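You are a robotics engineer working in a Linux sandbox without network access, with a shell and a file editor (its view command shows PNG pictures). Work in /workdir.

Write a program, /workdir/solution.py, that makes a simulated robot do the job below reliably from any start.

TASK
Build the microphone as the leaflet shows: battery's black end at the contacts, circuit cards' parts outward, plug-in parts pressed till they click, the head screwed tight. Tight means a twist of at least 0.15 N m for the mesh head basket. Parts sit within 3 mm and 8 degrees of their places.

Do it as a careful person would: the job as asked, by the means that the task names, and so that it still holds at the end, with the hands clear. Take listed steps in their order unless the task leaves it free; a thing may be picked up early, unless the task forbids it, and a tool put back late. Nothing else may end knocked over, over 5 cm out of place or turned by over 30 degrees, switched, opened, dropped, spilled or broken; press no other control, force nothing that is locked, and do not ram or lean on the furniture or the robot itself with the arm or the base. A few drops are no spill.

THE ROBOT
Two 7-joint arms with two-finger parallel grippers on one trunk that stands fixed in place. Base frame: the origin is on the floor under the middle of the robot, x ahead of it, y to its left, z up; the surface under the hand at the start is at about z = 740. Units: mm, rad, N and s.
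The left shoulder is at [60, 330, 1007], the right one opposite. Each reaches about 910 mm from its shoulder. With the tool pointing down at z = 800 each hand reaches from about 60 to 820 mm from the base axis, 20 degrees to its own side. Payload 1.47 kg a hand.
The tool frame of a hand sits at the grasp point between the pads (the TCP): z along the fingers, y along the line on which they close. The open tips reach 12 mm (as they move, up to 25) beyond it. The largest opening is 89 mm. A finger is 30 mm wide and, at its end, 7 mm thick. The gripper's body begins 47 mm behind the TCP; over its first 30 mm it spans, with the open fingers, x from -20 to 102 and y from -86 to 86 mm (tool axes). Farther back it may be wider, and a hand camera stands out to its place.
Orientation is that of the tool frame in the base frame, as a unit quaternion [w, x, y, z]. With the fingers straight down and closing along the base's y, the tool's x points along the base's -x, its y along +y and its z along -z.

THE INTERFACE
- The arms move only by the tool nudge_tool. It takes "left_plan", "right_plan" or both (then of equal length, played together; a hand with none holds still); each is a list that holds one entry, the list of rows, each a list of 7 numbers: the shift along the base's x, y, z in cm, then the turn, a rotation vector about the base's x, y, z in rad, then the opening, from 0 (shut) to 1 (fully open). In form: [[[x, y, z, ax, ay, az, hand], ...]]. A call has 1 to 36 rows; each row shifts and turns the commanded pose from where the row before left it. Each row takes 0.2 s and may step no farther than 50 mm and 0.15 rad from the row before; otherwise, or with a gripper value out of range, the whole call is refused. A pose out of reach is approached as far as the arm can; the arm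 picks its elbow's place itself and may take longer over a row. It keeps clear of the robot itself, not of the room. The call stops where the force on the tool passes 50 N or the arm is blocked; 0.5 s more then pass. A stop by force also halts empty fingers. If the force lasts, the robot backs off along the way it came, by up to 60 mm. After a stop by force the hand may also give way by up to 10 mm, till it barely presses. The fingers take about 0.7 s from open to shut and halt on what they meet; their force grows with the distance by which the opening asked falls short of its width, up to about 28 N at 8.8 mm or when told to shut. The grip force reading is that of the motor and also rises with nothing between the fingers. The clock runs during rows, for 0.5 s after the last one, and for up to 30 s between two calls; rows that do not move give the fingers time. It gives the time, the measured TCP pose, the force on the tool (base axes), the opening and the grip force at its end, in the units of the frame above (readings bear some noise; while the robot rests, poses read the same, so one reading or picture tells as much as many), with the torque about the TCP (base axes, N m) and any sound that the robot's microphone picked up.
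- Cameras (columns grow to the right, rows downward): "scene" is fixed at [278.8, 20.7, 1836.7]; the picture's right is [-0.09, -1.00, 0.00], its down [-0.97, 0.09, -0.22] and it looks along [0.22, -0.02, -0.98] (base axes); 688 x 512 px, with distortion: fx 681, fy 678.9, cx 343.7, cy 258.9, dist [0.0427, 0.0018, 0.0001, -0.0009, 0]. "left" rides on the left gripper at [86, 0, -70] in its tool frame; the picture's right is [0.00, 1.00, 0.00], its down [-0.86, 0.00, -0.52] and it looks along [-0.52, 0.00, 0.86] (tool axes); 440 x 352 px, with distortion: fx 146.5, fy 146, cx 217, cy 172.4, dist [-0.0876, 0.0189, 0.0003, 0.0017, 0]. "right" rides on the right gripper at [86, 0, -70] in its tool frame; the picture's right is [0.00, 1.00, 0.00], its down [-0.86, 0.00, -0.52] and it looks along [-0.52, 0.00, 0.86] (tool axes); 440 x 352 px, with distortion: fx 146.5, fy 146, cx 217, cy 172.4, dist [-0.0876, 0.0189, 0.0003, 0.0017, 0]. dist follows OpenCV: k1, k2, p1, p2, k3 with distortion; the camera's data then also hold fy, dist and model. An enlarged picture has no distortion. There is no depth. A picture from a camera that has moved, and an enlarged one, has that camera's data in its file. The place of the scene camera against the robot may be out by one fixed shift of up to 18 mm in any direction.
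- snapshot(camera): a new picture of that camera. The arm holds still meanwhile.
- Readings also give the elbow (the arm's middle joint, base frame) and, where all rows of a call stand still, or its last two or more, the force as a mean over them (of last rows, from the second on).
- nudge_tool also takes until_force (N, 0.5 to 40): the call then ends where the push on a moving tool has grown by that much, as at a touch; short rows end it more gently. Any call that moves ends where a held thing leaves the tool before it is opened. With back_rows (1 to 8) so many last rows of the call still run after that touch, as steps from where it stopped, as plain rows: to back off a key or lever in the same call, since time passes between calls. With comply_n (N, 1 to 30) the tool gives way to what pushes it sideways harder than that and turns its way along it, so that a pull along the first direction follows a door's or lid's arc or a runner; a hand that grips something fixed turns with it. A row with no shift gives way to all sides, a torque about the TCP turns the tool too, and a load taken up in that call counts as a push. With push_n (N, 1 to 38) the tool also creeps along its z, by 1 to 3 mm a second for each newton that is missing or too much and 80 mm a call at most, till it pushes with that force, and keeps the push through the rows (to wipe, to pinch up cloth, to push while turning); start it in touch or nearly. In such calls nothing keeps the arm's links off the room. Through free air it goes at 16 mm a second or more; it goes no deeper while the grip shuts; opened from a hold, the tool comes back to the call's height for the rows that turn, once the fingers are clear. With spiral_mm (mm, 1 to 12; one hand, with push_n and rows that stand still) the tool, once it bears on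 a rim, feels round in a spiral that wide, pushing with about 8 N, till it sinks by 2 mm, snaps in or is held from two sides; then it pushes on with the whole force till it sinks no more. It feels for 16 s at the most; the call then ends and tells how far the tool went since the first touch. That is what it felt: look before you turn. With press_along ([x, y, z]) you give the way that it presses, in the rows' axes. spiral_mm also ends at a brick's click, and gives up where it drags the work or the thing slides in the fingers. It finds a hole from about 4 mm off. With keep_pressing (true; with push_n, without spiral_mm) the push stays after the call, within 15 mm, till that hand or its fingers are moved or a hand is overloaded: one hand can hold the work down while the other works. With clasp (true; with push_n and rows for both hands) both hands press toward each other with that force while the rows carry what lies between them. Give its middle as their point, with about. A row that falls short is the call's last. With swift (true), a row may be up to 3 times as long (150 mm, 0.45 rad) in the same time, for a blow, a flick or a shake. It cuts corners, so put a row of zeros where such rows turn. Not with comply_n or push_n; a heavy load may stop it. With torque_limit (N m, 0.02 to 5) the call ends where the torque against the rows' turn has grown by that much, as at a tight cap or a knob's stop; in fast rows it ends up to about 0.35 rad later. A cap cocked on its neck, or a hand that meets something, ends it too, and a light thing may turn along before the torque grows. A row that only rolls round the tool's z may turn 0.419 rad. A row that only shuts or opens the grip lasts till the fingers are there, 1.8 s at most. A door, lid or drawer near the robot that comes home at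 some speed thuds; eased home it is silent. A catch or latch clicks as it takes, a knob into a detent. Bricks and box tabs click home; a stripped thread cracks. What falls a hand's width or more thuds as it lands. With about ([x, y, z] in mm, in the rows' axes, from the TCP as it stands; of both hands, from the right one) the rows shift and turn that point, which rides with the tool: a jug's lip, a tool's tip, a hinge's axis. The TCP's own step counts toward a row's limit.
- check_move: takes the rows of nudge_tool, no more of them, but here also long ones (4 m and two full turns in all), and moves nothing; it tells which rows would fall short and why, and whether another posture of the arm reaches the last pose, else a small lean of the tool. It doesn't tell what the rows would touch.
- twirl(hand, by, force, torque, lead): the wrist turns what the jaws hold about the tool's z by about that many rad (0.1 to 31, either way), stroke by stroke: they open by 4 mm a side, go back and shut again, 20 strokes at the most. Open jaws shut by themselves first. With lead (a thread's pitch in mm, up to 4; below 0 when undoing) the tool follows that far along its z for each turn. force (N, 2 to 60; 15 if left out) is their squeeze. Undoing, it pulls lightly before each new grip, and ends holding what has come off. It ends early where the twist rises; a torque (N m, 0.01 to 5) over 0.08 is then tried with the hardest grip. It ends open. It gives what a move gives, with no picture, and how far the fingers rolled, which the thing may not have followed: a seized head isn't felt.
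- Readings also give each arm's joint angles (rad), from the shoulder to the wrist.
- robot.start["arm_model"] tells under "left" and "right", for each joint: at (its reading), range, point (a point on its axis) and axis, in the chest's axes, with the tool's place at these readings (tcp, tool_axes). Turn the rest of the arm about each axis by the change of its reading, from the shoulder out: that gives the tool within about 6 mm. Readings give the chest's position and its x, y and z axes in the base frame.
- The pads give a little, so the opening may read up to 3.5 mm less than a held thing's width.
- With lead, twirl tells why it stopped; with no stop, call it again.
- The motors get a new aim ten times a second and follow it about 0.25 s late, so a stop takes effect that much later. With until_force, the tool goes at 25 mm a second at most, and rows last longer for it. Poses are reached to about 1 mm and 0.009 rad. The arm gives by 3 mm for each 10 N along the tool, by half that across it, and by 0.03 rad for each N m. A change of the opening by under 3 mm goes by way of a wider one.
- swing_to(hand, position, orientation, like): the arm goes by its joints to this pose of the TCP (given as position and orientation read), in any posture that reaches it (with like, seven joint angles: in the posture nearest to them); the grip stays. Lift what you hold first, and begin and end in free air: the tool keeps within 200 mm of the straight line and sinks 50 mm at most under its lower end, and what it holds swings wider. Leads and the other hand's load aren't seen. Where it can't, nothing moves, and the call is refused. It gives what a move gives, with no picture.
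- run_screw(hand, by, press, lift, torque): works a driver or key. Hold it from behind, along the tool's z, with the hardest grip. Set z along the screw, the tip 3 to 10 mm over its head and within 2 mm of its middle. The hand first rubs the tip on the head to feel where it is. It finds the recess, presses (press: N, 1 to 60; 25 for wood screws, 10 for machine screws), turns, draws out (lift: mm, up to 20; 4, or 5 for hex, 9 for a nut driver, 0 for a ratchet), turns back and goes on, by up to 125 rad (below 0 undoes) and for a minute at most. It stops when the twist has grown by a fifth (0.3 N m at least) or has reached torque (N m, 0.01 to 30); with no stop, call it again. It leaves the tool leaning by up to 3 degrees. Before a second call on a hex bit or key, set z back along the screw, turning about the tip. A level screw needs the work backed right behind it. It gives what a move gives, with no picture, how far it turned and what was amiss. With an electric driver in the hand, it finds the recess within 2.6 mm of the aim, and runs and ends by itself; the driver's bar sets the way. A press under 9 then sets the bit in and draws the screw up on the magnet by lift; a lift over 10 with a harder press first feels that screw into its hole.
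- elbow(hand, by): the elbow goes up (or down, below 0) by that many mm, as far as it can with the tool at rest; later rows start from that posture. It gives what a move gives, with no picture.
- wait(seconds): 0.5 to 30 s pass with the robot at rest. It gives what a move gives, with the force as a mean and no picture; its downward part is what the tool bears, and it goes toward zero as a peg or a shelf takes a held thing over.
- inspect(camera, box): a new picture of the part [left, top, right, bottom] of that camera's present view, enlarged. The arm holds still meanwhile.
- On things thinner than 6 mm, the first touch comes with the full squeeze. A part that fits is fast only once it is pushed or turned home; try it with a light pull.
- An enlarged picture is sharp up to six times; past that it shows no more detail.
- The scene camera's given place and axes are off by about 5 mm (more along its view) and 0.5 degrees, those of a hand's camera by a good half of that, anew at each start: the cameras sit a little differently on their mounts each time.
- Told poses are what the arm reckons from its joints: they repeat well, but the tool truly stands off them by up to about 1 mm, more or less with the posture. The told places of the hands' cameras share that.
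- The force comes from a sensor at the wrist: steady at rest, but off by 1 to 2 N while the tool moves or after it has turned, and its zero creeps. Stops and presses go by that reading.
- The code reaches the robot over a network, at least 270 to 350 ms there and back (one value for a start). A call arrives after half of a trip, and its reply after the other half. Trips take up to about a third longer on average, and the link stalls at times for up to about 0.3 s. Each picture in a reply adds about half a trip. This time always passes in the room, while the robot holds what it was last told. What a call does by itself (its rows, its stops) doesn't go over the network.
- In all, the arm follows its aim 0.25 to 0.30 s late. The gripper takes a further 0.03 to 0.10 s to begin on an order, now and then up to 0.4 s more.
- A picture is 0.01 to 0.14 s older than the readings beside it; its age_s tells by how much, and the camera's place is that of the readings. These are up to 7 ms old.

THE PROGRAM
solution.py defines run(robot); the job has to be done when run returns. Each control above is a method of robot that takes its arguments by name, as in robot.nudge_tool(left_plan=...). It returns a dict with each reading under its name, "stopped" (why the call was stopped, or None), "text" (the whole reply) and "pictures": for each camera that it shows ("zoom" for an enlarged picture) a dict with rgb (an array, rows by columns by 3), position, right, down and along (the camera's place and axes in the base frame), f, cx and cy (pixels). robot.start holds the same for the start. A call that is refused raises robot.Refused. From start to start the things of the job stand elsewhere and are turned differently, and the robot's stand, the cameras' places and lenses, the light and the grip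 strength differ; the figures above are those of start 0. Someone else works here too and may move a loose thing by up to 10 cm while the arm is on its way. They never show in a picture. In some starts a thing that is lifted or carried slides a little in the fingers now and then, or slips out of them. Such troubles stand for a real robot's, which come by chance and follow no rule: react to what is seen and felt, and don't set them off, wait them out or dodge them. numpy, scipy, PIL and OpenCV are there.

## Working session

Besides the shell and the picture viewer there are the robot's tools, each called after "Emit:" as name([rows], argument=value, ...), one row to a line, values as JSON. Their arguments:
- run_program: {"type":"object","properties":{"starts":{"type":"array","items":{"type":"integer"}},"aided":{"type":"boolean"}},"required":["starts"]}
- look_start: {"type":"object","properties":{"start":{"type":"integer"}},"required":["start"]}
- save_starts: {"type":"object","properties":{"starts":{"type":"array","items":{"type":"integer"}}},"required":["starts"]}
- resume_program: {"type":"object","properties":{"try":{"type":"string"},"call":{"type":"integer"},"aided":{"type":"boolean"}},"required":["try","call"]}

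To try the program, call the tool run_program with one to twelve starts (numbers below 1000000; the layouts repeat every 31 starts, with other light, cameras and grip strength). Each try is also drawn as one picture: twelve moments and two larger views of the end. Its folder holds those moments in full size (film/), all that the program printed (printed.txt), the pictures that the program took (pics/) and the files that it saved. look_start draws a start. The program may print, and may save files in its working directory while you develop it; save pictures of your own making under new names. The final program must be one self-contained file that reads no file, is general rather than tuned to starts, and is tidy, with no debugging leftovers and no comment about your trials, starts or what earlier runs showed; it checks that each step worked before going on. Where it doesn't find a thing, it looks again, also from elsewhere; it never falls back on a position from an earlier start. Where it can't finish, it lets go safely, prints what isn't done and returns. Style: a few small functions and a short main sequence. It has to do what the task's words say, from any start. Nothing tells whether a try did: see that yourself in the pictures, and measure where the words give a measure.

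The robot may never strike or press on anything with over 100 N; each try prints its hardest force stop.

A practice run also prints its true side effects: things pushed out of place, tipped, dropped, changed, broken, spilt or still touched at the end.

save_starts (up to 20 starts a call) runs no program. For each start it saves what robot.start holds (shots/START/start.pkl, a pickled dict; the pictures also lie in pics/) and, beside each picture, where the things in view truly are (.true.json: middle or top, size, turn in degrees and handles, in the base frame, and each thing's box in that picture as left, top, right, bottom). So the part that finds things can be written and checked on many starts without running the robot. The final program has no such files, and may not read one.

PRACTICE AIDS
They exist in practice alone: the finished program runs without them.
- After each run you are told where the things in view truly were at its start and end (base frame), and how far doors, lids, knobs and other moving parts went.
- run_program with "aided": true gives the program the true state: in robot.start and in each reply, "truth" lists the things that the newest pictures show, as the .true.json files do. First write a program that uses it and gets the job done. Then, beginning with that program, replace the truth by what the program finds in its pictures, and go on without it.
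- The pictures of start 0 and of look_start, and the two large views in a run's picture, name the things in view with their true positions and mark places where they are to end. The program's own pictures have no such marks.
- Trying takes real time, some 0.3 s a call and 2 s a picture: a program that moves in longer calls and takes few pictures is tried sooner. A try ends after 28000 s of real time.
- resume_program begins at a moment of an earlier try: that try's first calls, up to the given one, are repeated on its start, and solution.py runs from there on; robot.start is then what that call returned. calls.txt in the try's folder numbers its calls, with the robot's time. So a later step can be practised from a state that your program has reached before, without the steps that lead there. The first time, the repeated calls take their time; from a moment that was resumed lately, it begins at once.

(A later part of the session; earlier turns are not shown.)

```bash
cd /workdir; cat src/i_job.py
```

```text
# ---------------------------------------------------------------- where a part comes from and where it goes

def clear_height(bench, step):
    """How far above its seat a part must hang to clear what is built."""
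    points = place(inverse(step.seat), bench.base.shape.points)
    return points[norm(points[:, :2]) < norm(SHAPES[step.kind].corners[:, :2]).max() + 3, 2].max()


def source_site(bench, part):
    return Site(bench.space(part), part.pose @ likenesses(part.kind), 25, 35, (20, 12, 6))


def skew_site(bench, part):
    """The source, for grips that are a little askew; a loose part comes round to them as the fingers shut."""
    steps = np.random.default_rng(bench.surveys).uniform(-1, 1, (500, 6)) * [5, 5, 0, 0.27, 0.27, 0.27]
    poses = [nudged(T, step, part.shape.centre) for T, step in zip(itertools.cycle(part.pose @ likenesses(part.kind)), steps)]
    return Site(bench.space(part), poses, 15, 25, (20, 13), 3 + 10 * norm(steps[:, 3:]) ** 2)


def seat_site(bench, part, step):
    likes = likenesses(part.kind)[:None if any(hand.load for hand in bench.hands) else 24]
    poses = [bench.base.pose @ shifted(step.seat, drop * Z) @ likes for drop in step.drops]
    return Site(bench.space(part), np.vstack(poses), clear_height(bench, step) - step.drops[0] + 15, 0, (8,),
                np.repeat(2.5 * np.arange(len(poses)), len(likes)))


def relay_sites(bench, part, step):
    """Sites on the mat where a part may be laid down, to be taken again with a better grip."""
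    likes, lying = likenesses(part.kind), np.array(rests(part.kind)[::3] + rests(part.kind)[-1:])
    costs = np.array([0.3 * wobble(part.kind, T) - 0.5 * T[2, 2] for T in lying])
    lying, costs = lying[costs < 6], costs[costs < 6]
    for spot in bench.free_spots(part):
        site = Site(bench.space(part), (spot @ lying[:, None] @ likes).reshape(-1, 4, 4), 35, 0, (10,))
        onward = onward_costs(bench.hands, grips(part.kind), site, seat_site(bench, part, step)).reshape(len(lying), -1)
        site.costs = np.repeat(costs + np.minimum(onward.min(axis=1), 20 - 4 * lying[:, 2, 2]), len(likes))
        log('relay spot', spot[:3, 3], 'onward', np.isfinite(onward.min(axis=1)).sum(), 'of', len(lying), onward.min()) #DEV
        yield site


def first_plan(hands, families, sites, *before):
    """The best plan for the first of these sites that has a good one, else the best of all."""
    plans = []
    for site in sites:
        plans += filter(None, [best_plan(hands, families, *before, site)])
        if plans and plans[-1].cost < 18:
            break
    return cheapest(plans)


def takings(bench, hand, part, step):
    """The plans with which this hand could set in a card that it takes from the other hand."""
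    return all_plans(hand, grips(part.kind) + corner_grips(), seat_site(bench, part, step))


def roundabout_plans(bench, part, step):
    """Plans to take a part for a new grip: a card by way of the other hand, any other by way of the mat."""
    source = source_site(bench, part)
    if part.kind != "card":
        return [first_plan(bench.hands, grips(part.kind), relay_sites(bench, part, step), source)]
    return [best_pass(bench.space(part), all_plans(hand, grips(part.kind) + corner_grips(), source),
                      takings(bench, hand.other, part, step))[0] for hand in bench.hands]


def cheapest(plans):
    return min(filter(None, plans), key=lambda plan: plan.cost, default=None)


def choose(bench, step):
    """The part to take for this step and the plan for it; a twin is left for the step that it suits better."""
    parts = [part for part in bench.loose if part.kind == step.kind]
    steps = [other for other in STEPS if other.kind == step.kind][-len(parts):]
    plans = [[best_plan(bench.hands, grips(step.kind), source_site(bench, part), seat_site(bench, part, other))
              for other in steps] for part in parts]
    first, *_ = min(itertools.permutations(range(len(parts))), key=lambda order: sum(
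        plans[k][turn_].cost if plans[k][turn_] else 30 for turn_, k in enumerate(order)))
    part, plan = parts[first], plans[first][0]
    if plan is None or plan.cost > 14:
        plan = cheapest([plan, *roundabout_plans(bench, part, step)])
    if plan is None and part.examined and part not in bench.in_holders:
        plan = best_plan(bench.hands, grips(part.kind), skew_site(bench, part))
    return part, plan


# ---------------------------------------------------------------- taking

@contextlib.contextmanager
def remembering(hand, stand):
    """Makes later plans avoid a stand at which something went wrong."""
    try:
        yield
    except Setback:
        hand.failed_at.append(stand.pose)
        raise


@contextlib.contextmanager
def backing_out(hand, opening, stand):
    """Opens the hand and draws it back to a stand if something goes wrong."""
    try:
        yield
    except Setback:
        hand.load = None
        hand.grip(opening)
        hand.line(stand, 12)
        raise


def stand_off(space, goal, opening):
    """The nearest pose behind goal in which the open hand is clear of everything."""
    options = [backed(goal, distance) for distance in range(20, 130, 8)]
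    mouth = balls((-10, 10), np.linspace(-0.5, 0.5, 7) * opening, tip(opening) - np.array([3, 20]), 3)
    return options[np.argmax(space.beside(carried(options, np.vstack([hand_balls(opening), mouth]))) > 8)]


def look_at(bench, thing, centre):
    """Brings a hand to where it sees a point from near; gives the hand and two views of the thing there."""
    space, leans = bench.space(), itertools.product(range(0, 360, 30), (-40, -15, 0, 25, 50))
    tools = np.array([backed(pose(centre) @ turn(Z, yaw) @ turn(Y, lean) @ DOWN, 45 + thing.shape.radius) for yaw, lean in leans])
    options = [(hand, *reach_costs(hand, space, tools, 20)) for hand in bench.hands]
    room = room_costs(space, tools, 60, 60)
    hand, costs, joints = min(options, key=lambda option: (option[1] + room).min())
    k = np.argmin(costs + room)
    if not np.isfinite(costs[k] + room[k]):
        raise Setback("no hand gets near the %s" % thing.kind)
    stand = Stand(tools[k], joints[k], 60)
    hand.failed_at.append(stand.pose)
    return hand, bench.use(hand).two_views(space, stand, centre + thing.shape.radius * np.vstack([np.eye(3), -np.eye(3)]))[0]


def check_hold(hand):
    """Sees where the part sits in the fingers now."""
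    part, closing, held = hand.load, hand.pose[:3, 1], place(hand.pose, (tip(hand.width) - 6) * Z)
    foot = part.corners[part.shape.corners[:, 2] < 20]
    views = [hand.view(points).unblocked(1) for points in (part.corners, foot)[:1 + (part.shape.radius > 35)]]
    level = unit(np.cross(closing, Z + 0.01 * X))
    axes = np.c_[level, closing, np.cross(level, closing)]

    def fitted(T, shift, tilt, reach):
        T = fit(part.shape, T, views, trust(shift, tilt, axes, held - place(T, part.shape.centre)), reach=reach)
        return Guess(support(part.shape, T, views)[0], T, 0)

    steady, slid = fitted(part.pose, (0.4, 0.3, 0.5), (0.6, 1.5, 0.6), 2.0), [part.pose]
    if steady.score < 0.5:
        views = [hand.view(part.corners, 25).unblocked(1)]
        slid = [nudged(part.pose, np.r_[-fall * Z, swing * closing], place(inverse(part.pose), held))
                for fall in (0, 7) for swing in np.radians(range(-60, 61, 15))]
    slid = max((fitted(T, (1, 0.3, 4), (0.6, 10, 0.6), 8.0) for T in slid), key=lambda guess: guess.score)
    log('hold %.2f %.2f' % (steady.score, slid.score), hand.opening, *[difference(hand.grasp, inverse(hand.pose) @ g.pose, part.shape.centre) * [1, 1, 1, 57, 57, 57] for g in (steady, slid)]) #DEV
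    dumpview(views[0], 'hold_%d' % CALLS[0], kind=part.kind, T=steady.pose, T1=slid.pose, T0=part.pose) #DEV
    best = slid if slid.score > steady.score + 0.08 else steady
    if best.score < 0.3:
        hand.misses = np.inf
        raise Setback("the %s is not held as it should be" % part.kind)
    part.pose, hand.grasp = best.pose, inverse(hand.pose) @ best.pose


def close_on(hand, part, goal, width):
    """Moves the open fingers in to goal and shuts them on the part."""
    hand.line(goal, 6, until_force=6)
    log('at part', difference(goal, hand.pose)[:3], hand.force) #DEV
    if norm(hand.pose[:3, 3] - goal[:3, 3]) > 3:
        raise Setback("the fingers did not get round the %s" % part.kind)
    hand.grip(0)
    if not -4.5 < hand.opening - width < 3:
        raise Setback("the fingers did not close on the %s" % part.kind)


def lift_out(hand, space):
    """Raises the held part till it is clear of its surroundings."""
    heights = np.arange(22, 100, 8)
    points = place(hand.load.pose, hand.load.shape.points[::3])
    gaps = space.beside(carried([pose(height * Z) for height in heights], np.c_[points, np.zeros(len(points))]))
    if not hand.line(shifted(hand.aim, heights[np.argmax(gaps > 3)] * Z), 6, until_force=8) and hand.stopped:
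        raise Setback("the %s did not come free" % hand.load.kind)


def seize(hand, part, plan, stand, goal):
    """Goes in from stand to goal and grips the part; if that fails, the hand lets go and draws back."""
    end = place(plan.grip, tip(plan.width) * Z)
    hand.arrive(stand, tip(plan.width) * Z, goal[:3, 2])
    with backing_out(hand, plan.stand.opening, stand):
        close_on(hand, part, shifted(hand.aim, goal[:3, 3] - stand[:3, 3]), plan.width)
    play = difference(inverse(plan.grip), inverse(hand.pose) @ part.pose, end)
    hand.load, hand.grasp, hand.width = part, nudged(inverse(plan.grip), play * [1, 0, 1, 0, 1, 0], end), plan.width
    hand.misses = 0


def take(bench, part, plan):
    """Looks at the part and picks it up, unless it lies otherwise than the plan had it."""
    hand, (goal, _, opening) = bench.use(plan.hand), plan.stand
    part.pose = seen = nearest_likeness(part.kind, part.pose, goal @ inverse(plan.grip))
    stand, grip = plan.stand._replace(pose=stand_off(bench.space(), goal, opening)), inverse(seen) @ goal
    bench.examine(hand, part, *hand.two_views(bench.space(), stand, part.corners))
    change, goal = difference(seen, part.pose, part.shape.centre), part.pose @ grip
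    room = room_costs(bench.space(part), goal[None], plan.width, opening, 0.7)[0]
    if norm(change[:3]) > 8 or norm(change[3:]) > 0.2 or not np.isfinite(room):
        return
    stand = stand_off(bench.space(), goal, opening)
    seize(hand, part, plan, stand, goal)
    bench.in_holders.pop(part, None)
    with backing_out(hand, opening, stand):
        lift_out(hand, bench.space())
    check_hold(hand)


def hand_over(bench, giving, taking):
    """Passes the held part to the other hand."""
    giver, taker, part = giving.hand, taking.hand, giving.hand.load
    giver.travel(bench.space(), giving.stand.pose, giving.stand.joints)
    bench.parked.discard(taker)
    taker.grip(taking.stand.opening)
    taker.travel(bench.space(), backed(taking.stand.pose, 45), taking.stand.joints)
    views, others = [taker.view(part.corners)], [(hand_shape(round(giver.opening)), giver.pose)]
    part.pose = fit(part.shape, part.pose, views, trust(1.0, 0.7), others, 2.0)
    log('hand over', difference(giver.pose @ giver.grasp, part.pose, part.shape.centre), support(part.shape, part.pose, views, others)); dumpview(views[0], 'over_%d' % CALLS[0], kind=part.kind, T=part.pose) #DEV
    seize(taker, part, taking, backed(part.pose @ taking.grip, 35), part.pose @ taking.grip)
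    let_go(giver, giving.stand.opening)
    bench.use(taker)
    check_hold(taker)


def fetch(bench, step):
    """Picks up the step's part, or looks for it."""
    if any(part.pose is None for part in bench.loose if part.kind == step.kind):
        return bench.survey()
    part, plan = choose(bench, step)
    if plan:
        log('=====', part.kind, plan.hand.name, '%.1f' % plan.cost, plan.width, place(plan.grip, [0, 0, tip(plan.width)]), 'lean %.0f' % angle(plan.grip[:3, 2], -Z), 'slope %.0f' % angle(plan.stand.pose[:3, 2], -Z), plan.stand.opening) #DEV
        with remembering(plan.hand, plan.stand):
            take(bench, part, plan)
    elif not part.examined:
        hand, views = look_at(bench, part, part.centre)
        bench.examine(hand, part, views)
    else:
        bench.lose(part)
        raise Setback("there is no room to take the %s" % part.kind)


# ---------------------------------------------------------------- putting

def let_go(hand, opening):
    """Opens the fingers and draws them back."""
    part, hand.load = hand.load, None
    hand.grip(opening)
    depth = tip(opening) - place(inverse(hand.pose), part.corners)[:, 2].min()
    hand.line(backed(hand.aim, np.clip(depth, 0, 50) + 20), 12)


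def set_down(bench, hand, stand):
    """Lays the held part on the mat."""
    part = hand.load
    hand.travel(bench.space(), shifted(stand.pose, 25 * Z), stand.joints)
    check_hold(hand)
    way = part.corners[:, 2].min() - bench.mat[2, 3]
    hand.line(shifted(hand.aim, -(way + 1.5) * Z), 4, until_force=4)
    log('set down', part.kind, part.corners[:, 2].min() - bench.mat[2, 3], shortpose(part.pose)) #DEV
    if part.corners[:, 2].min() > bench.mat[2, 3] + 6:
        bench.stale = True
        raise Setback("something is in the way of the %s" % part.kind)
    let_go(hand, stand.opening)
    part.pose, part.examined = settle(part.kind, part.pose, bench.floor), False


def put_away(bench, hand):
    """Lowers the held part to the mat by feel, however it sits in the fingers."""
    part, space, spot = hand.load, bench.space(), bench.free_spots(hand.load)[0]
    height = 2 * part.shape.radius + 30
    tools = np.array([spot @ pose(height * Z) @ turn(Z, yaw) @ turn(Y, lean) @ DOWN
                      for yaw in range(0, 360, 30) for lean in (0, 30)])
    costs, joints = reach_costs(hand, space, tools, -height + 25)
    k = np.argmin(costs + room_costs(space, pose((30 - height) * Z) @ tools, hand.width, hand.width + 10))
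    hand.travel(space, tools[k], joints[k])
    hand.line(shifted(hand.aim, (2 - space.above(carried([hand.aim], hand_balls(hand.width)))[0]) * Z), 6, until_force=4)
    let_go(hand, hand.width + 10)
    part.pose = None


def height_above(bench, part, step):
    return (inverse(bench.base.pose @ step.seat) @ part.pose)[2, 3]


def feel_home(bench, hand, step, drop):
    """Lowers the held part to drop above its seat and presses it if need be; tells whether it got there."""
    part, hand.heard = hand.load, ""

    def left():
        return height_above(bench, part, step) - drop

    hand.line(shifted(hand.aim, -(left() + 1) * Z), 4, until_force=4)
    log('touch: left %.1f of %.1f' % (left(), step.entry - drop), hand.force) #DEV
    if not hand.clicked and left() > 3:
        dumpview(hand.view(part.corners), 'touch_%d' % CALLS[0], kind=part.kind, T=part.pose) #DEV
        if step.kind == "basket":
            return False
        hand.push(20 if step.clicks else 10, spiral_mm=3)
    elif not drop:
        hand.push(7)
    for force in (14, 22, 30) if step.clicks else ():
        if not hand.clicked and left() < step.entry - 2:
            hand.push(force)
    if norm(hand.force) > 10:
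        hand.push(4)
    log('pushed: left %.1f' % left(), hand.heard, hand.force, difference(bench.base.pose @ step.seat, part.pose) * [1, 1, 1, 57, 57, 57]) #DEV
    return hand.clicked if step.clicks else left() < 3


def insert(bench, hand, step, stand):
    """Carries the held part to its place and sets it in; tells whether it went home."""
    part, base, clear = hand.load, bench.base, clear_height(bench, step)
    off = inverse(base.pose @ step.seat) @ stand.pose @ hand.grasp
    like = nearest_likeness(part.kind, np.eye(4), off)
    hand.grasp, drop = hand.grasp @ inverse(like), round(off[2, 3] - like[2, 3])
    part.pose = hand.pose @ hand.grasp

    def above(height):
        return base.pose @ shifted(step.seat, height * Z) @ inverse(hand.grasp)

    mouth = place(base.pose @ step.seat, lathe((min(part.shape.size[0], 50) + 10, step.entry)))
    wide, close = hand.two_views(bench.space(), stand._replace(pose=above(clear + 14)),
                                 place(base.pose, SHAPES["base"].corners), mouth)
    check_hold(hand)
    bench.refit_base(wide, close)
    if not np.isfinite(room_costs(bench.space(), above(drop)[None], hand.width, stand.opening, 1.5)[0]):
        raise Setback("the %s has shifted in the fingers" % part.kind)
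    hand.line(above(clear + 11))
    hand.arrive(above(clear + 3), hand.grasp[:3, 3], -Z)
    if not feel_home(bench, hand, step, drop):
        hand.line(shifted(hand.aim, 3 * Z), 0.5, until_force=6)
        if not hand.stopped or height_above(bench, part, step) > drop + 4:
            hand.line(shifted(hand.aim, (clear + 14 - height_above(bench, part, step)) * Z), 6, until_force=12)
            return False
    let_go(hand, stand.opening)
    return True


def seen_at_seat(bench, hand, part, step, views):
    """The pose in which a part shows at or above its seat; None if it does not."""
    base, others = bench.base, bench.others(part)
    wide = [hand.view(place(base.pose, SHAPES["base"].corners))]
    base.pose = fit(base.shape, base.pose, wide + list(views), trust((2, 2, 0.3), (0.1, 0.1, 1)), bench.others(base, part), 2.0)
    others, seat = bench.others(part), base.pose @ step.seat
    fits = [fit(part.shape, shifted(seat, height * Z), views, trust((0.4, 0.4, 3), 2), others, 4.0)
            for height in range(0, step.drops[-1] + 7, 6)]
    shares = [support(part.shape, T, views, others)[0] - 0.05 * (k > 0) for k, T in enumerate(fits)]
    T = fits[np.argmax(shares)]
    log('SEAT', part.kind, np.round(shares, 2), difference(seat, T, part.shape.centre) * [1, 1, 1, 57, 57, 57], truthrel(part.kind, step.seat)) #DEV
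    dumpview(views[-1], 'seat_%d' % CALLS[0], kind=part.kind, T=T) #DEV
    return T if max(shares) > 0.36 else None


def check_seat(bench, hand, part, step, highest):
    """Makes sure that a part sits upright and no higher than this above its seat, from a second place if in doubt."""
    views = [hand.view(place(bench.base.pose @ step.seat, part.shape.corners))]
    for last in (False, True):
        part.pose = seen_at_seat(bench, hand, part, step, views)
        if part.pose is not None and height_above(bench, part, step) < highest and angle(part.pose[:3, 2], Z) < 6:
            return
        if not last:
            part.pose = bench.base.pose @ step.seat
            hand, views = look_at(bench, part, part.centre)
    raise Setback("the %s does not sit in its place" % part.kind)


def regrip(bench, hand, step, held):
    """Passes a card to the other hand, or lays the part down, so that it can be gripped anew."""
    part, met, plan = hand.load, None, None
    if hand.misses < 7 and part.kind == "card":
        giving = Plan(0, hand, held.poses[0], held.width, None)
        _, met = best_pass(bench.space(), [giving], takings(bench, hand.other, part, step))
    elif hand.misses < 7:
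        plan = first_plan([hand], [held], relay_sites(bench, part, step))
    if met:
        log('===== hand over', ['%.1f slope %.0f' % (p.width, angle(p.stand.pose[:3, 2], -Z)) for p in met]) #DEV
        with remembering(hand.other, met[1].stand):
            hand_over(bench, *met)
    elif plan:
        log('===== relay', part.kind, '%.1f' % plan.cost, 'slope %.0f' % angle(plan.stand.pose[:3, 2], -Z)) #DEV
        with remembering(hand, plan.stand):
            set_down(bench, hand, plan.stand)
    else:
        log('===== put away', part.kind) #DEV
        put_away(bench, hand)


def deliver(bench, hand, step):
    """Sets the held part in and gives it, unless this grip won't do."""
    part, held = bench.use(hand).load, Grips(inverse(hand.grasp)[None], np.zeros(1), hand.width)
    site = seat_site(bench, part, step)
    site.slack, hand.misses = 1.0, hand.misses + 1
    plan = best_plan([hand], [held], site) if hand.misses < 4 else None
    if not plan:
        return regrip(bench, hand, step, held)
    with remembering(hand, plan.stand):
        if not insert(bench, hand, step, plan.stand):
            raise Setback("the %s does not go in" % part.kind)
        if step.clicks and not hand.clicked:
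            raise Setback("the %s has not clicked" % part.kind)
    check_seat(bench, hand, part, step, 9 if step.kind == "basket" else 3)
    return part


# ---------------------------------------------------------------- screwing the head on

TWIST = 0.28  # N m with which the basket is screwed tight


def screw_grip(lean):
    """The tool's pose in the basket's frame."""
    return pose(42 * Z) @ turn(Y, lean) @ DOWN


def screw_plan(bench, basket):
    """The hand, its lean and its stand at the start of the easiest stroke of 120 degrees round the basket."""
    space, options = bench.space(basket), []
    for hand, lean in itertools.product(bench.hands, (0, -12, 12, -25, 25, -40, 40)):
        tools = np.array([basket.pose @ turn(Z, -yaw) @ screw_grip(lean) for yaw in range(0, 360, 8)])
        costs, joints = reach_costs(hand, space, tools, 10, 50)
        costs += room_costs(space, tools, 51, 66) + 9 * (np.abs(joints - np.roll(joints, 1, axis=0)).max(axis=1) > 1)
        worst = np.max([np.roll(costs, -k) for k in range(16)], axis=0)
        options.append((worst.min(), hand, lean, Stand(tools[worst.argmin()], joints[worst.argmin()], 66)))
    cost, *plan = min(options, key=lambda option: option[0])
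    log('screw plan', cost, plan[0].name, plan[1]) #DEV
    if not np.isfinite(cost):
        raise Setback("no hand reaches the basket")
    return plan


def tighten(hand, stroke, twist):
    """Turns bit by bit with the hardest grip; tells whether the twist got high enough."""
    hand.grip(0)
    for degrees in np.arange(1.3, 36, 1.3):
        hand.glide([stroke(degrees)])
        log('   tighten %.1f %.3f' % (degrees, twist()), hand.force) #DEV
        if twist() > TWIST:
            return True
    return False


def screw_tight(bench, basket):
    """Screws the basket down stroke by stroke; gives True once it is tight."""
    hand, lean, stand = screw_plan(bench, basket)
    with remembering(bench.use(hand), stand):
        views, = hand.two_views(bench.space(), stand._replace(pose=backed(stand.pose, 65)), basket.corners)
        seen = fit(basket.shape, basket.pose, views, trust(2, 0.2), bench.others(basket), 4.0)
        log('basket seen', difference(basket.pose, seen), support(basket.shape, seen, views, bench.others(basket))) #DEV
        start, basket.pose = shifted(stand.pose, difference(basket.pose, seen, 42 * Z)[:3]), seen
        hand.arrive(start, np.zeros(3), start[:3, 2])
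        start, axis, idle = hand.aim, basket.pose[:3, 2], hand.torque

        def stroke(degrees):
            return nudged(start, np.r_[-degrees / 120 * axis, -np.radians(degrees) * axis])

        def twist():
            return (hand.torque - idle) @ axis

        tight = firm = False
        for count in range(30):
            idle = hand.torque
            if firm:
                tight, firm = tighten(hand, stroke, twist), False
            else:
                hand.grip(45)
                firm = not hand.glide([stroke(degrees) for degrees in range(8, 121, 8)], torque_limit=0.13) or twist() > 0.12
            log('stroke', count, 'twist %.3f' % twist(), hand.force, hand.opening, hand.stopped[:70]) #DEV
            gripped = hand.opening > 46
            hand.grip(stand.opening)
            if tight or not gripped or not hand.line(start):
                break
        hand.line(backed(hand.aim, 65), 12)
        if not tight:
            raise Setback("the basket is not tight yet")
    return hand


# ---------------------------------------------------------------- the job

def persist(bench, action, *arguments):
    """Repeats an action, whatever goes wrong in between, till it gives a result."""
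    for _ in range(24):
        try:
            result = action(bench, *arguments)
            if result:
                return result
        except bench.setbacks as setback:
            print(setback)
            log('SETBACK', setback) #DEV
    raise Setback("giving up")


def prepare(bench):
    """Gets to know the bench and the cameras."""
    if bench.base.pose is None:
        bench.uncalibrated = sorted(bench.first_look(), key=lambda pair: norm(pair[0].arm.shoulder - bench.base.centre))
    while bench.uncalibrated:
        bench.calibrate(*bench.uncalibrated[-1])
        bench.uncalibrated.pop()
    bench.survey()
    return bench.surveys > 1 or all(part.pose is not None for part in bench.loose)


def advance(bench, step):
    """Does the next thing toward a step of the leaflet; gives the part once it sits in its place."""
    loaded = [hand for hand in bench.hands if hand.load]
    if bench.stale:
        return bench.survey()
    return deliver(bench, loaded[0], step) if loaded else fetch(bench, step)


def build(bench, step):
    part = persist(bench, advance, step)
    if step.kind == "basket":
        check_seat(bench, persist(bench, screw_tight, part), part, step, 3)
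    bench.build_in(part, step.seat)


def withdraw(bench):
    """Lays down what is still held and takes the hands out of the way."""
    for hand in bench.hands:
        if hand.load:
            put_away(bench, hand)
        bench.park(hand)
    return True


def run(robot):
    bench, steps = Bench(robot), list(STEPS)
    with contextlib.suppress(Setback):
        persist(bench, prepare)
        while steps:
            build(bench, steps[0])
            steps.pop(0)
    with contextlib.suppress(Setback):
        if bench.base.pose is not None:
            persist(bench, withdraw)
    print("Not done: " + ", ".join(step.kind for step in steps) if steps else "The microphone is built.")
```

```bash
cd /workdir; ls runs | tail -30; cat tools/showlog.sh; cat dev/rec.py; for d in runs/02[2-5]*; do echo $d; awk '/===== card/{f=1} /===== tube/{f=0} f' $d/log.txt | grep -E "=====|touch|pushed|SETBACK|SEAT" | cut -c1-170; done
```

```text
012_start69
012_start71
012_start72
012_start73
012_start74
012_start75
012_start76
012_start79
013_start0
013_start4
014_start0
014_start4
015_start0
016_start0
017_start0
018_start0
019_start0
020_start0
021_start0
022_start0
023_start0
024_start1
024_start2
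025_start12
025_start13
025_start14
025_start3
025_start4
025_start9
026_start0
#!/bin/bash
cut -c1-${2:-220} /workdir/runs/$1/log.txt | grep -v "arrive miss\|^left_\|^right_\|^  \|  went\|  route\|STATE\|   local\|refit base\|at part\|tighten\|   push\|nudge_tool {'until\|nudge_tool {'push"
# ---- development only
import pickle, time, os, traceback
from PIL import Image
np.set_printoptions(precision=2,suppress=True,linewidth=200)
np.set_printoptions(legacy='1.25')
import resource; TRACE=open('trace.txt','w'); TILES=[]; LOG=open('log.txt','w'); T0=time.time(); CALLS=[0]; TRUTH={}; SIMT=[0]
def log(*a): print(f'[{CALLS[0]} {SIMT[0]:.0f}s {time.time()-T0:.0f}r]',*a,file=LOG,flush=True)
def shortpose(T):
    z=T[:3,2]; return f"({T[0,3]:.1f},{T[1,3]:.1f},{T[2,3]:.1f}) yaw {heading(T[:3,0]):.1f} z({z[0]:.3f},{z[1]:.3f},{z[2]:.2f})"
class Rec:
    def __init__(s,r): s.r=r; s.start=r.start; s.Refused=r.Refused; s.take(r.start)
    def take(s,r):
        SIMT[0]=r.get('t',SIMT[0])
        seen={}
        for t in r.get('truth') or []: seen.setdefault(t['name'],[]).append(t)
        TRUTH.update(seen)
    def __getattr__(s,n):
        f=getattr(s.r,n)
        def g(**k):
            r=f(**k); CALLS[0]+=1; s.take(r)
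            if n in('nudge_tool',):
                h='left' if 'left_plan' in k else 'right'; rows=np.array(k[h+'_plan'][0])
                print(CALLS[0],h[0],len(rows),rows[:,:3].sum(0)*10,{a:b for a,b in k.items() if 'plan' not in a and a!='press_along'},'->',np.array(r[h+'_position']),'F',np.array(r[h+'_wrist_force']),'T',np.array(r[h+'_wrist_torque']),r[h+'_opening'],r.get('heard') or '',(r.get('stopped') or '')[:200],file=TRACE,flush=True)
            extra={a:b for a,b in r.items() if not a.startswith(('left_','right_','chest','left j','right j')) and a not in('text','t','pictures','truth','taken') and b and n not in('inspect',) and not a.startswith('stopped in')}; extra={a:(b[:90] if a=='stopped' else b) for a,b in extra.items()}
            if extra: log('   ',n,{a:b for a,b in k.items() if 'plan' not in a and a not in('like','position','orientation')},extra)
            return r
        return g
def dumpview(v,name,**more):
    cv2.imwrite(name+'.jpg',v.rgb[...,::-1],[1,96,cv2.IMWRITE_JPEG_SAMPLING_FACTOR,cv2.IMWRITE_JPEG_SAMPLING_FACTOR_444])
    pickle.dump(dict(camera=v.camera,f=v.f,centre=v.centre,tool=v.tool,opening=v.opening,truth=dict(TRUTH),**more),open(name+'.pkl','wb'))
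KINDS={'microphone desk base':'base','rubber damping ring':'rubber ring','preamp circuit card':'card','microphone body tube':'tube','brass trim ring':'brass ring','nine volt battery':'battery','microphone frame':'frame','capsule deck':'deck','capsule saddle':'saddle','microphone capsule':'capsule','mesh head basket':'basket','battery cover':'battery cover','gain knob':'gain knob','mute button cap':'mute cap','pop filter':'pop filter'}
def truepose(t):
    s=SHAPES[KINDS[t['name']]]; c=s.centre.copy()
    T=pose(t['centre'])@turn(Z,t['yaw'])
    if t['tilt']>45: T=T@turn(X,90)
    return T@pose(-c)
def trueworld(truth):
    th=[Thing(KINDS[t['name']],truepose(t)) for t in truth if t['name'] in KINDS]
    p=[t for t in th if t.kind=='pop filter'][0]; b=[t for t in th if t.kind=='brass ring'][0]; c=[t for t in th if t.kind=='card']
    far=max(c,key=lambda t:t.pose[1,3]); yaw=heading(p.pose[:3,3]-far.pose[:3,3])-heading(np.array([655,-35,0]))
    M=turn(Z,yaw); M[:3,3]=b.pose[:3,3]-place(M,[185,5,0]); M[2,3]=749
    th+=[Thing('holders',M),Thing('leaflet',M@pose((50,200,-9)))]
    return th,M
BUILT=[]
def truthof(kind): return [t for n,l in TRUTH.items() for t in l if KINDS.get(n)==kind]
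def offtruth(p):
    ts=truthof(p.kind)
    if p.pose is None: return ' NONE'
    if not ts: return ''
    t=min(ts,key=lambda t:norm(p.centre-t['centre'])); e=norm(p.centre-t['centre']); dt=angle(p.pose[:3,2],Z)
    if p.kind in REVERSIBLE: dt=min(dt,180-dt)
    return f" (BAD e{e:.0f} t{dt-t['tilt']:.0f})" if e>4 or abs(dt-t['tilt'])>7 else ''
def truthrel(kind,seat):
    b=truthof('base')
    if not b or not truthof(kind): return ''
    B=truepose(b[0]); S=B@seat; c=place(S,SHAPES[kind].centre); t=min(truthof(kind),key=lambda t:norm(c-t['centre']))
    return f"TRUE off {t['centre']-c} yaw {(t['yaw']-heading(S[:3,0])+45)%90-45:.0f} tilt {t['tilt']} foot {t['foot_top_z'][0]-B[2,3]:.0f}"
def save_state(bench,k):
    """all of the bench as plain data"""
    th=lambda t:(t.kind,t.pose,t.quality)
    d=dict(step=k,base=bench.base.pose,holders=bench.holders.pose,leaflet=bench.leaflet.pose,loose=[th(t) for t in bench.loose],built=BUILT,surveys=bench.surveys,
           parked=[h.name for h in bench.parked],hands=[dict(mount=h.mount,white=h.white,aim=h.aim,asked=h.asked) for h in bench.hands],start=START[0],calls=CALLS[0],held={bench.loose.index(p):T for p,T in bench.in_holders.items()})
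    pickle.dump(d,open(f'state_{k}.pkl','wb')); log('STATE',k,'at call',CALLS[0])
START=[None]
def load_state(robot,path):
    d=pickle.load(open(path,'rb')); now=robot.start; START[0]=robot.start=d['start']; CALLS[0]=d['calls']
    b=Bench(robot); b.base.pose,b.holders.pose,b.leaflet.pose,b.surveys=d['base'],d['holders'],d['leaflet'],d['surveys']
    b.loose=[Thing(k,T) for k,T,q in d['loose']]; b.parked=set()
    b.in_holders={b.loose[k]:T for k,T in d['held'].items()}
    for kind,seat in d['built']: t=Thing(kind); b.loose.append(t); b.build_in(t,seat)
    now=robot.wait(seconds=0.5)
    for h,e in zip(b.hands,d['hands']): h.__dict__.update(e); h.note(now)
    b.stale=False
    return b,d['step']
runs/022_start0
runs/023_start0
runs/024_start1
[269 458s 635r] ===== card left 0.9 2 [ 5.05 -0.   54.68] lean 15 slope 15 22
[295 502s 675r] touch: left 43.5 of 44.0 [ 0.   0.2 -0.4]
[297 513s 689r]     nudge_tool {'push_n': 10.0, 'press_along': [0, 0, -1], 'spiral_mm': 3} {'stopped': 'stopped in row 8 (left hand): it sank and bears again, or is held 
[297 513s 689r] pushed: left -7.3  [ 1.1 -1.   0.2] [ 0.57 -0.27 14.7  -1.11 -1.29 -0.38]
[301 516s 694r] SEAT card [0.71 0.65 0.55 0.51 0.48 0.47 0.45 0.43 0.43] [-0.17  0.04  0.45  0.93 -0.36  0.99] TRUE off [-1.02  1.    0.7 ] yaw 1 tilt 0 foot 65
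[301 516s 695r] ===== card left 0.9 2 [-5.05  0.   54.68] lean 15 slope 15 22
[323 556s 733r] touch: left 44.2 of 44.0 [-0.3  0.   0.5]
[325 575s 762r]     nudge_tool {'push_n': 10.0, 'press_along': [0, 0, -1], 'spiral_mm': 3} {'the left tool went since the first touch': [1.1, 1.0, -1.9]}
[325 575s 762r] pushed: left 42.3  [-1.6 -3.9  8.9] [ 1.86  0.34 64.28 -0.79 -0.28 -1.44]
[327 578s 767r] SETBACK the card does not go in
[339 592s 782r] touch: left 42.9 of 44.0 [-0.1  0.1 -0.7]
[341 613s 810r]     nudge_tool {'push_n': 10.0, 'press_along': [0, 0, -1], 'spiral_mm': 3} {'the left tool went since the first touch': [1.0, 1.3, -1.6]}
[341 613s 810r] pushed: left -8.7  [-1.7 -1.5  7.9] [ 0.47  0.04 13.28 -0.58  0.53  1.33]
[345 617s 815r] SEAT card [0.74 0.58 0.5  0.43 0.45 0.44 0.43 0.3  0.28] [ 0.43 -0.08 -0.92 -0.64  0.64  0.56] TRUE off [1.02 1.   0.7 ] yaw 1 tilt 0 foot 65
runs/024_start2
[433 687s 880r] ===== card left 0.8 2 [-5.05  0.   54.68] lean 15 slope 15 22
[455 728s 913r] touch: left 43.2 of 44.0 [0.1 0.1 0.9]
[457 744s 939r]     nudge_tool {'push_n': 10.0, 'press_along': [0, 0, -1], 'spiral_mm': 3} {'stopped': 'stopped in row 8 (left hand): it sank and bears again, or is held 
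[457 744s 939r] pushed: left -6.9  [ 3.5 -1.7 -0.2] [ 1.17 -0.12 15.08 -0.84 -0.76  2.21]
[461 748s 946r] SEAT card [0.86 0.67 0.49 0.38 0.36 0.34 0.34 0.34 0.32] [ 0.26 -0.01 -0.56  0.53  0.59 -0.49] TRUE off [0.58 0.34 0.7 ] yaw -1 tilt 0 foot 65
[461 748s 948r] ===== card left 0.8 2 [ 5.05 -0.   54.68] lean 15 slope 15 22
[484 785s 981r] touch: left -1.7 of 44.0 [ 0.   0.  -0.1]
[484 785s 981r] pushed: left -1.7  [ 0.   0.  -0.1] [ 0.71 -0.41 20.31  0.19 -0.29 -0.03]
[488 788s 985r] SEAT card [0.72 0.6  0.57 0.54 0.38 0.44 0.35 0.39 0.39] [-0.52  0.17  0.34 -0.15 -1.    0.2 ] TRUE off [-0.08  0.27  0.7 ] yaw 0 tilt 1 foot 65
runs/025_start12
runs/025_start13
[363 609s 688r] ===== card right 2.3 2 [-11.31   0.    56.2 ] lean 45 slope 45 22
[376 633s 703r] SETBACK the card is not held as it should be
[411 661s 753r] ===== card right 7.0 27.8 [ 0.    8.64 52.97] lean 30 slope 60 47.8
[437 739s 800r] touch: left 15.2 of 44.0 [-0.1  0.7 -1.1]
[439 759s 833r]     nudge_tool {'push_n': 10.0, 'press_along': [0, 0, -1], 'spiral_mm': 3} {'the right tool went since the first touch': [0.6, -1.8, -0.9]}
[440 762s 836r] pushed: left -3.5  [-6.4 -2.8  4.1] [ 2.01 -1.46 18.48  0.03  0.23  0.07]
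[444 765s 840r] SEAT card [0.95 0.9  0.12 0.11 0.06 0.05 0.06 0.02 0.03] [ 0.   -0.    0.31 -0.02 -0.37  0.28] TRUE off [ 1.85  1.   -0.3 ] yaw 1 tilt 1 foot 64
[444 765s 841r] ===== card left 3.5 2 [ 9.95 -0.   59.49] lean 60 slope 60 22
[501 832s 923r] ===== card left 22.8 27.8 [ 0. -3. 29.] lean 90 slope 2 47.8
[512 888s 945r] ===== relay card 20.1 slope 3
[517 899s 959r] ===== card left 22.8 27.8 [ 0. -3. 29.] lean 90 slope 3 47.8
[528 919s 980r] ===== relay card 20.2 slope 3
[533 929s 999r] ===== card left 22.8 27.8 [ 0. -3. 29.] lean 90 slope 3 47.8
[538 939s 1016r] ===== card left 22.8 27.8 [ 0. -3. 29.] lean 90 slope 2 47.8
[542 954s 1034r] ===== card left 22.7 27.8 [ 0. -4. 29.] lean 90 slope 2 47.8
[546 969s 1048r] ===== card left 23.0 27.8 [ 0. -3. 29.] lean 90 slope 2 47.8
[556 994s 1066r] ===== relay card 20.5 slope 3
[561 1009s 1082r] ===== card left 22.8 27.8 [ 0. -3. 29.] lean 90 slope 3 47.8
[566 1019s 1100r] ===== card left 22.7 27.8 [ 0. -3. 29.] lean 90 slope 2 47.8
[576 1043s 1116r] ===== relay card 20.4 slope 3
[581 1056s 1128r] ===== card left 22.8 27.8 [ 0. -3. 29.] lean 90 slope 3 47.8
[591 1073s 1146r] ===== relay card 20.5 slope 3
[596 1083s 1161r] ===== card left 22.8 27.8 [ 0. -3. 29.] lean 90 slope 3 47.8
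[609 1106s 1177r] ===== relay card 20.5 slope 3
[614 1116s 1190r] ===== card left 22.8 27.8 [ 0. -3. 29.] lean 90 slope 3 47.8
[627 1138s 1210r] ===== relay card 20.2 slope 3
[632 1147s 1222r] ===== card left 22.8 27.8 [ 0. -3. 29.] lean 90 slope 3 47.8
[642 1165s 1237r] ===== relay card 20.1 slope 3
[647 1177s 1254r] ===== card left 22.8 27.8 [ 0. -3. 29.] lean 90 slope 3 47.8
runs/025_start14
[300 512s 590r] ===== card left 1.0 2 [ 5.05 -0.   54.68] lean 15 slope 15 22
[326 556s 625r] touch: left -2.3 of 44.0 [0.  0.  0.1]
[326 556s 625r] pushed: left -2.3  [0.  0.  0.1] [ 0.25 -1.09 19.71 -0.21 -0.21 -0.  ]
[330 559s 629r] SEAT card [0.84 0.7  0.59 0.5  0.45 0.44 0.39 0.38 0.44] [-0.11  0.02  0.91  0.14 -0.49  0.2 ] TRUE off [-0.94  0.3   0.7 ] yaw 0 tilt 0 foot 65
[337 580s 649r] PRESS card touch at 11.1 [(8, -1.5, ''), (16, -4.4, ''), (25, -5.7, ''), (4, -5.6, '')]
[339 581s 653r] ===== card left 1.0 2 [-5.05  0.   54.68] lean 15 slope 15 22
[365 624s 691r] touch: left -2.0 of 44.0 [-0.3  0.3 -0.1]
[365 624s 691r] pushed: left -2.0  [-0.3  0.3 -0.1] [ 0.05  0.   20.   -0.07  0.11 -0.21]
[369 627s 694r] SEAT card [ 0.01 -0.04 -0.03 -0.04 -0.03  0.01  0.01 -0.01 -0.02] [ 0.01 -0.    0.2  -0.01 -0.06 -0.  ] TRUE off [ 97.14 -15.72 -99.3 ] yaw -2 tilt 90 foo
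[375 639s 703r] SEAT card [0.19 0.12 0.11 0.1  0.1  0.1  0.08 0.07 0.06] [ 0.84 -0.17  1.83 -0.85 -0.01  0.47] TRUE off [ 97.14 -15.72 -99.3 ] yaw -2 tilt 90 foot -8
[375 639s 703r] SETBACK the card does not sit in its place
[419 707s 803r] SETBACK there is no room to take the card
[454 783s 892r] SETBACK there is no room to take the card
[497 861s 990r] SETBACK the card is not where it was seen
[540 921s 1072r] SETBACK there is no room to take the card
[583 999s 1173r] SETBACK there is no room to take the card
[612 1026s 1224r] ===== card left 10.3 27.8 [ 0.    4.72 49.55] lean 60 slope 34 47.8
[618 1067s 1242r] ===== card left 3.0 2 [-1.29  0.   64.49] lean 60 slope 31 22
[631 1090s 1258r] SETBACK the fingers did not close on the card
[631 1090s 1259r] ===== card left 2.9 2 [-4.76  0.   62.49] lean 60 slope 30 22
[635 1099s 1279r] SETBACK there is no room to take the card
[672 1126s 1333r] ===== card left 10.9 27.8 [ 0.    2.99 27.45] lean 120 slope 39 47.8
[678 1174s 1356r] SETBACK the card is not where it was seen
runs/025_start3
[381 678s 825r] ===== card left 1.1 2 [ 5.05 -0.   54.68] lean 15 slope 15 22
[405 719s 852r] touch: left -1.3 of 44.0 [0.1 0.1 0.2]
[405 719s 852r] pushed: left -1.3  [0.1 0.1 0.2] [ 0.11  0.05 20.65  0.01  0.05  0.03]
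[409 722s 856r] SEAT card [0.75 0.61 0.57 0.49 0.47 0.45 0.43 0.39 0.39] [-0.25 -0.15 -0.71  0.26 -0.46  0.1 ] TRUE off [-0.03 -0.3   0.7 ] yaw 0 tilt 0 foot 65
[409 722s 857r] ===== card left 1.2 2 [-5.05  0.   54.68] lean 15 slope 15 22
[432 761s 884r] touch: left 46.5 of 44.0 [0.2 0.2 0. ]
[434 772s 898r]     nudge_tool {'push_n': 10.0, 'press_along': [0, 0, -1], 'spiral_mm': 3} {'stopped': 'stopped in row 8 (left hand): it sank and bears again, or is held 
[434 772s 898r] pushed: left -3.9  [0.6 0.4 1.2] [ 1.88 -1.46 18.09 -0.25 -1.93  0.13]
[438 775s 901r] SEAT card [0.81 0.67 0.54 0.44 0.35 0.27 0.22 0.36 0.35] [ 0.2  -0.   -0.73 -0.61  0.86  0.53] TRUE off [ 0.86 -0.07  0.7 ] yaw 1 tilt 0 foot 65
runs/025_start4
runs/025_start9
[309 538s 630r] ===== card left 2.6 27.8 [ 0.    1.06 53.45] lean 45 slope 47 47.8
[335 584s 667r] touch: left -1.1 of 44.0 [0.  0.2 0.5]
[335 584s 667r] pushed: left -1.1  [0.  0.2 0.5] [ 0.1   0.35 20.89  0.17 -0.23 -0.16]
[339 586s 670r] SEAT card [0.75 0.7  0.64 0.51 0.36 0.34 0.33 0.31 0.24] [ 0.05  0.02 -0.09 -0.73 -0.39  0.15] TRUE off [-0.58  0.02  0.7 ] yaw 0 tilt 1 foot 65
[347 615s 692r] PRESS card touch at 10.5 [(8, -6.3, ''), (16, -6.3, ''), (25, -6.4, ''), (4, -6.3, '')]
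[349 616s 695r] ===== card left 1.3 2 [ 5.85 -0.   54.99] lean 30 slope 30 22
[369 654s 724r] SETBACK the desk base is not where it was seen
[420 718s 812r] touch: left 42.1 of 44.0 [0.2 0.  0.4]
[422 731s 834r]     nudge_tool {'push_n': 10.0, 'press_along': [0, 0, -1], 'spiral_mm': 3} {'stopped': 'stopped in row 8 (left hand): it sank and bears again, or is held 
[422 731s 834r] pushed: left -11.7  [ 0.7 -0.2  1.3] [-1.55 -0.23 10.29  0.71  1.05  0.08]
[426 734s 839r] SEAT card [0.74 0.69 0.71 0.68 0.52 0.46 0.39 0.33 0.38] [ 0.02 -0.23 -0.33  1.29 -0.6   0.18] TRUE off [ 1.18 -1.03  0.7 ] yaw 0 tilt 0 foot 65
[434 764s 860r] PRESS card touch at 10.9 [(8, -1.3, ''), (16, -1.9, ''), (25, -8.4, ''), (4, -8.2, '')]
```

```bash
cd /workdir; awk '/^\[339 /{f=1} /^\[376 /{f=0} f' runs/025_start14/log.txt | cut -c1-230 | head -40; awk '$1>=339 && $1<=369' runs/025_start14/trace.txt | cut -c1-200; ls runs/025_start14 | grep -E "_3[4-6][0-9]"
```

```text
[339 581s 652r]    after TRUE off [-0.94  1.3  36.7 ] yaw 0 tilt 3 foot 100
[339 581s 652r] STATE 7 at call 339
[339 581s 653r] ===== card left 1.0 2 [-5.05  0.   54.68] lean 15 slope 15 22
[339 581s 654r]    route False 0 0 [ 0.46  0.56 -0.05  1.35  0.02  1.24  1.91] [-0.08  0.44 -0.07  1.76 -0.29  0.89 -1.55]
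[340 588s 660r]    went True [-0.15  0.43  0.02  1.76 -0.35  0.9  -1.51] 
[342 590s 662r]    route False 0 0 [-0.14  0.43  0.    1.76 -0.34  0.89 -1.51] [ 0.05  0.47 -0.06  1.8  -0.31  0.86 -1.39]
[343 591s 664r]    went True [-0.04  0.47  0.04  1.79 -0.39  0.88 -1.33] 
[344 591s 665r] examine card ['738/0.26'] (641.1,388.1,749.3) yaw -91.5 z(-0.020,-0.007,1.00) [ 1.76 -0.1   0.09  0.41  0.85 -0.52]
[345 594s 665r]    arrive miss [-0.99  3.09  0.82]
[346 595s 666r]    arrive miss [ 1.79 -2.91 -0.75]
[347 596s 667r]    arrive miss [-0.61  0.07  0.  ]
[348 597s 667r]    arrive miss [-0.01 -0.12 -0.03]
[349 599s 669r] at part [-0.83 -0.   -0.22] [-0.3  0.1 -0.3]
[352 602s 673r] hold 0.71 0.72 2.0 [ 0.15 -0.24  0.13  0.27  0.08 -0.47] [ 0.11 -0.23  0.45  0.26  0.16 -0.47]
[352 602s 673r]    route False 50 0 [-0.01  0.48  0.    1.77 -0.35  0.9  -1.39] [0.41 0.59 0.05 1.16 0.22 1.31 1.88]
[353 610s 678r]    went True [ 0.51  0.58 -0.11  1.16  0.31  1.32  1.83] 
[355 610s 680r]    route False 0 0 [0.44 0.58 0.   1.16 0.25 1.31 1.86] [0.3  0.49 0.04 1.38 0.25 1.21 1.74]
[356 613s 681r]    went True [ 0.42  0.49 -0.13  1.38  0.34  1.22  1.68] 
[359 613s 683r] hold 0.83 0.84 2.0 [ 0.05  0.14  0.1  -0.24 -0.01 -0.01] [-0.34  0.15  1.36 -0.27 -1.44  0.  ]
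[359 613s 683r] refit base 0.47944497118032314 [-0.34 -1.69  1.83  0.11  0.02  0.39]
[359 613s 683r]     local (0.22911657875710856, 1719.4486201146144) [-0.3  -0.53 -0.05] (591.7,78.8,748.9) yaw -94.0 z(0.003,-0.007,1.00)
[361 617s 685r]    arrive miss [0.84 0.58 0.  ]
[362 618s 686r]    arrive miss [ 0.24 -0.32  0.  ]
[363 619s 687r]    arrive miss [-0.26  0.48  0.  ]
[364 620s 688r]    arrive miss [ 0.44 -0.72  0.  ]
[365 624s 691r] touch: left -2.0 of 44.0 [-0.3  0.3 -0.1]
[365 624s 691r] pushed: left -2.0  [-0.3  0.3 -0.1] [ 0.05  0.   20.   -0.07  0.11 -0.21]
[366 625s 692r]     nudge_tool {} {'heard': 'thud'}
[369 627s 694r] SEAT card [ 0.01 -0.04 -0.03 -0.04 -0.03  0.01  0.01 -0.01 -0.02] [ 0.01 -0.    0.2  -0.01 -0.06 -0.  ] TRUE off [ 97.14 -15.72 -99.3 ] yaw -2 tilt 90 foot -8
[369 627s 694r]    route False 0 0 [ 0.32  0.51 -0.01  1.45  0.28  1.14  1.69] [ 0.32  0.86 -0.    0.87  0.    1.41 -2.3 ]
[370 636s 698r]    went True [ 0.12  0.89  0.43  0.87 -0.33  1.43 -2.18] 
[372 637s 700r]    route False 0 0 [ 0.3   0.85  0.04  0.88 -0.03  1.41 -2.29] [ 0.41  0.6   0.    1.34  0.    1.21 -2.2 ]
[373 639s 701r]    went True [ 0.08  0.64  0.48  1.33 -0.3   1.23 -2.04] 
[375 639s 703r] SEAT card [0.19 0.12 0.11 0.1  0.1  0.1  0.08 0.07 0.06] [ 0.84 -0.17  1.83 -0.85 -0.01  0.47] TRUE off [ 97.14 -15.72 -99.3 ] yaw -2 tilt 90 foot -8
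[375 639s 703r] SETBACK the card does not sit in its place
[375 639s 703r]    route False 50 0 [ 0.38  0.6   0.04  1.34 -0.03  1.2  -2.19] [-0.22 -0.11  0.    1.57  0.06  1.43 -0.21]
340 l 24 [  7.03 379.11 -61.12] {} -> [636.  455.9 877.5] F [-0.1 -0.4 -1.2] T [ 0.01 -0.01  0.01] 0.0  
341 l 1 [0. 0. 0.] {} -> [636.1 456.4 877.6] F [ 0.5 -0.2  0.4] T [ 0.08 -0.04  0.  ] 21.6  
343 l 2 [ -0.2  -74.68 -30.39] {} -> [635.4 384.9 847.6] F [ 1.4  1.2 -0.4] T [-0.08  0.18  0.06] 22.0  
345 l 2 [ 3.52 -3.96 -0.68] {} -> [639.9 378.  847.1] F [-0.1 -0.2  0.3] T [ 0.02 -0.02  0.01] 22.0  
346 l 2 [-1.97  6.03  0.64] {} -> [637.1 383.8 847.7] F [ 0.2 -0.3  0.1] T [0.03 0.02 0.02] 22.0  
347 l 2 [ 1.79 -2.91 -0.75] {} -> [639.5 380.8 847. ] F [-0.1 -0.6  0. ] T [ 0.08 -0.01  0.01] 22.0  
348 l 2 [-0.61  0.07  0.  ] {} -> [638.9 381.  847. ] F [ 0.3 -0.2  0.3] T [0.01 0.04 0.02] 22.0  
349 l 4 [  0.52   5.31 -19.28] {'until_force': 6} -> [638.8 386.5 827.5] F [-0.3  0.1 -0.3] T [-0.01 -0.05 -0.01] 22.0  
350 l 1 [0. 0. 0.] {} -> [638.8 386.1 827.4] F [ 0.3  0.1 -0.1] T [-0.01 -0.03  0.  ] 2.0  
351 l 4 [ 0.  0. 22.] {'until_force': 8} -> [638.8 386.2 849.5] F [ 0.   0.  -0.3] T [0.02 0.   0.  ] 2.0  
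353 l 34 [  -9.08 -382.96  157.77] {} -> [ 630.     3.8 1007.2] F [ 0.3  0.2 -0.3] T [-0.03  0.04 -0.02] 2.0  
356 l 3 [  6.32  74.46 -30.26] {} -> [635.7  77.6 977.4] F [-0.2 -0.2  0. ] T [ 0.03 -0.03  0.  ] 2.0  
360 l 1 [-0.45 -2.38 -1.13] {} -> [636.1  74.9 976. ] F [0.3 0.  0.1] T [ 0.01  0.05 -0.02] 2.0  
361 l 2 [-0.02  0.05 -8.  ] {} -> [635.7  75.2 967.4] F [0.2 0.  0. ] T [ 0.01  0.02 -0.01] 2.0  
362 l 2 [0.84 0.58 0.  ] {} -> [636.3  76.1 967.8] F [-0.1  0.2 -0.3] T [-0.04 -0.01  0.  ] 2.0  
363 l 2 [ 0.24 -0.32  0.  ] {} -> [636.8  75.3 968.2] F [-0.1  0.2 -0.3] T [-0.03 -0.01  0.  ] 2.0  
364 l 2 [-0.26  0.48  0.  ] {} -> [636.1  76.5 968.3] F [ 0.1 -0.1  0. ] T [ 0.02  0.01 -0.01] 2.0  
365 l 14 [  0.    0.  -55.9] {'until_force': 4} -> [636.4  76.3 911.4] F [-0.3  0.3 -0.1] T [-0.04 -0.04  0.01] 2.0  
366 l 1 [0. 0. 0.] {} -> [636.4  76.4 911.4] F [ 0.   0.3 -0.1] T [-0.05  0.    0.  ] 10.0 thud 
367 l 3 [ 0.65  8.23 31.25] {} -> [636.8  84.  942.6] F [-0.2  0.1 -0.9] T [-0.04 -0.03  0.  ] 10.0  
exam_344_0.jpg
exam_344_0.pkl
exam_344_1.jpg
exam_344_1.pkl
hold_352.jpg
hold_352.pkl
hold_359.jpg
hold_359.pkl
seat_369.jpg
seat_369.pkl
site_359_0.jpg
site_359_0.pkl
site_359_1.jpg
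site_359_1.pkl
```

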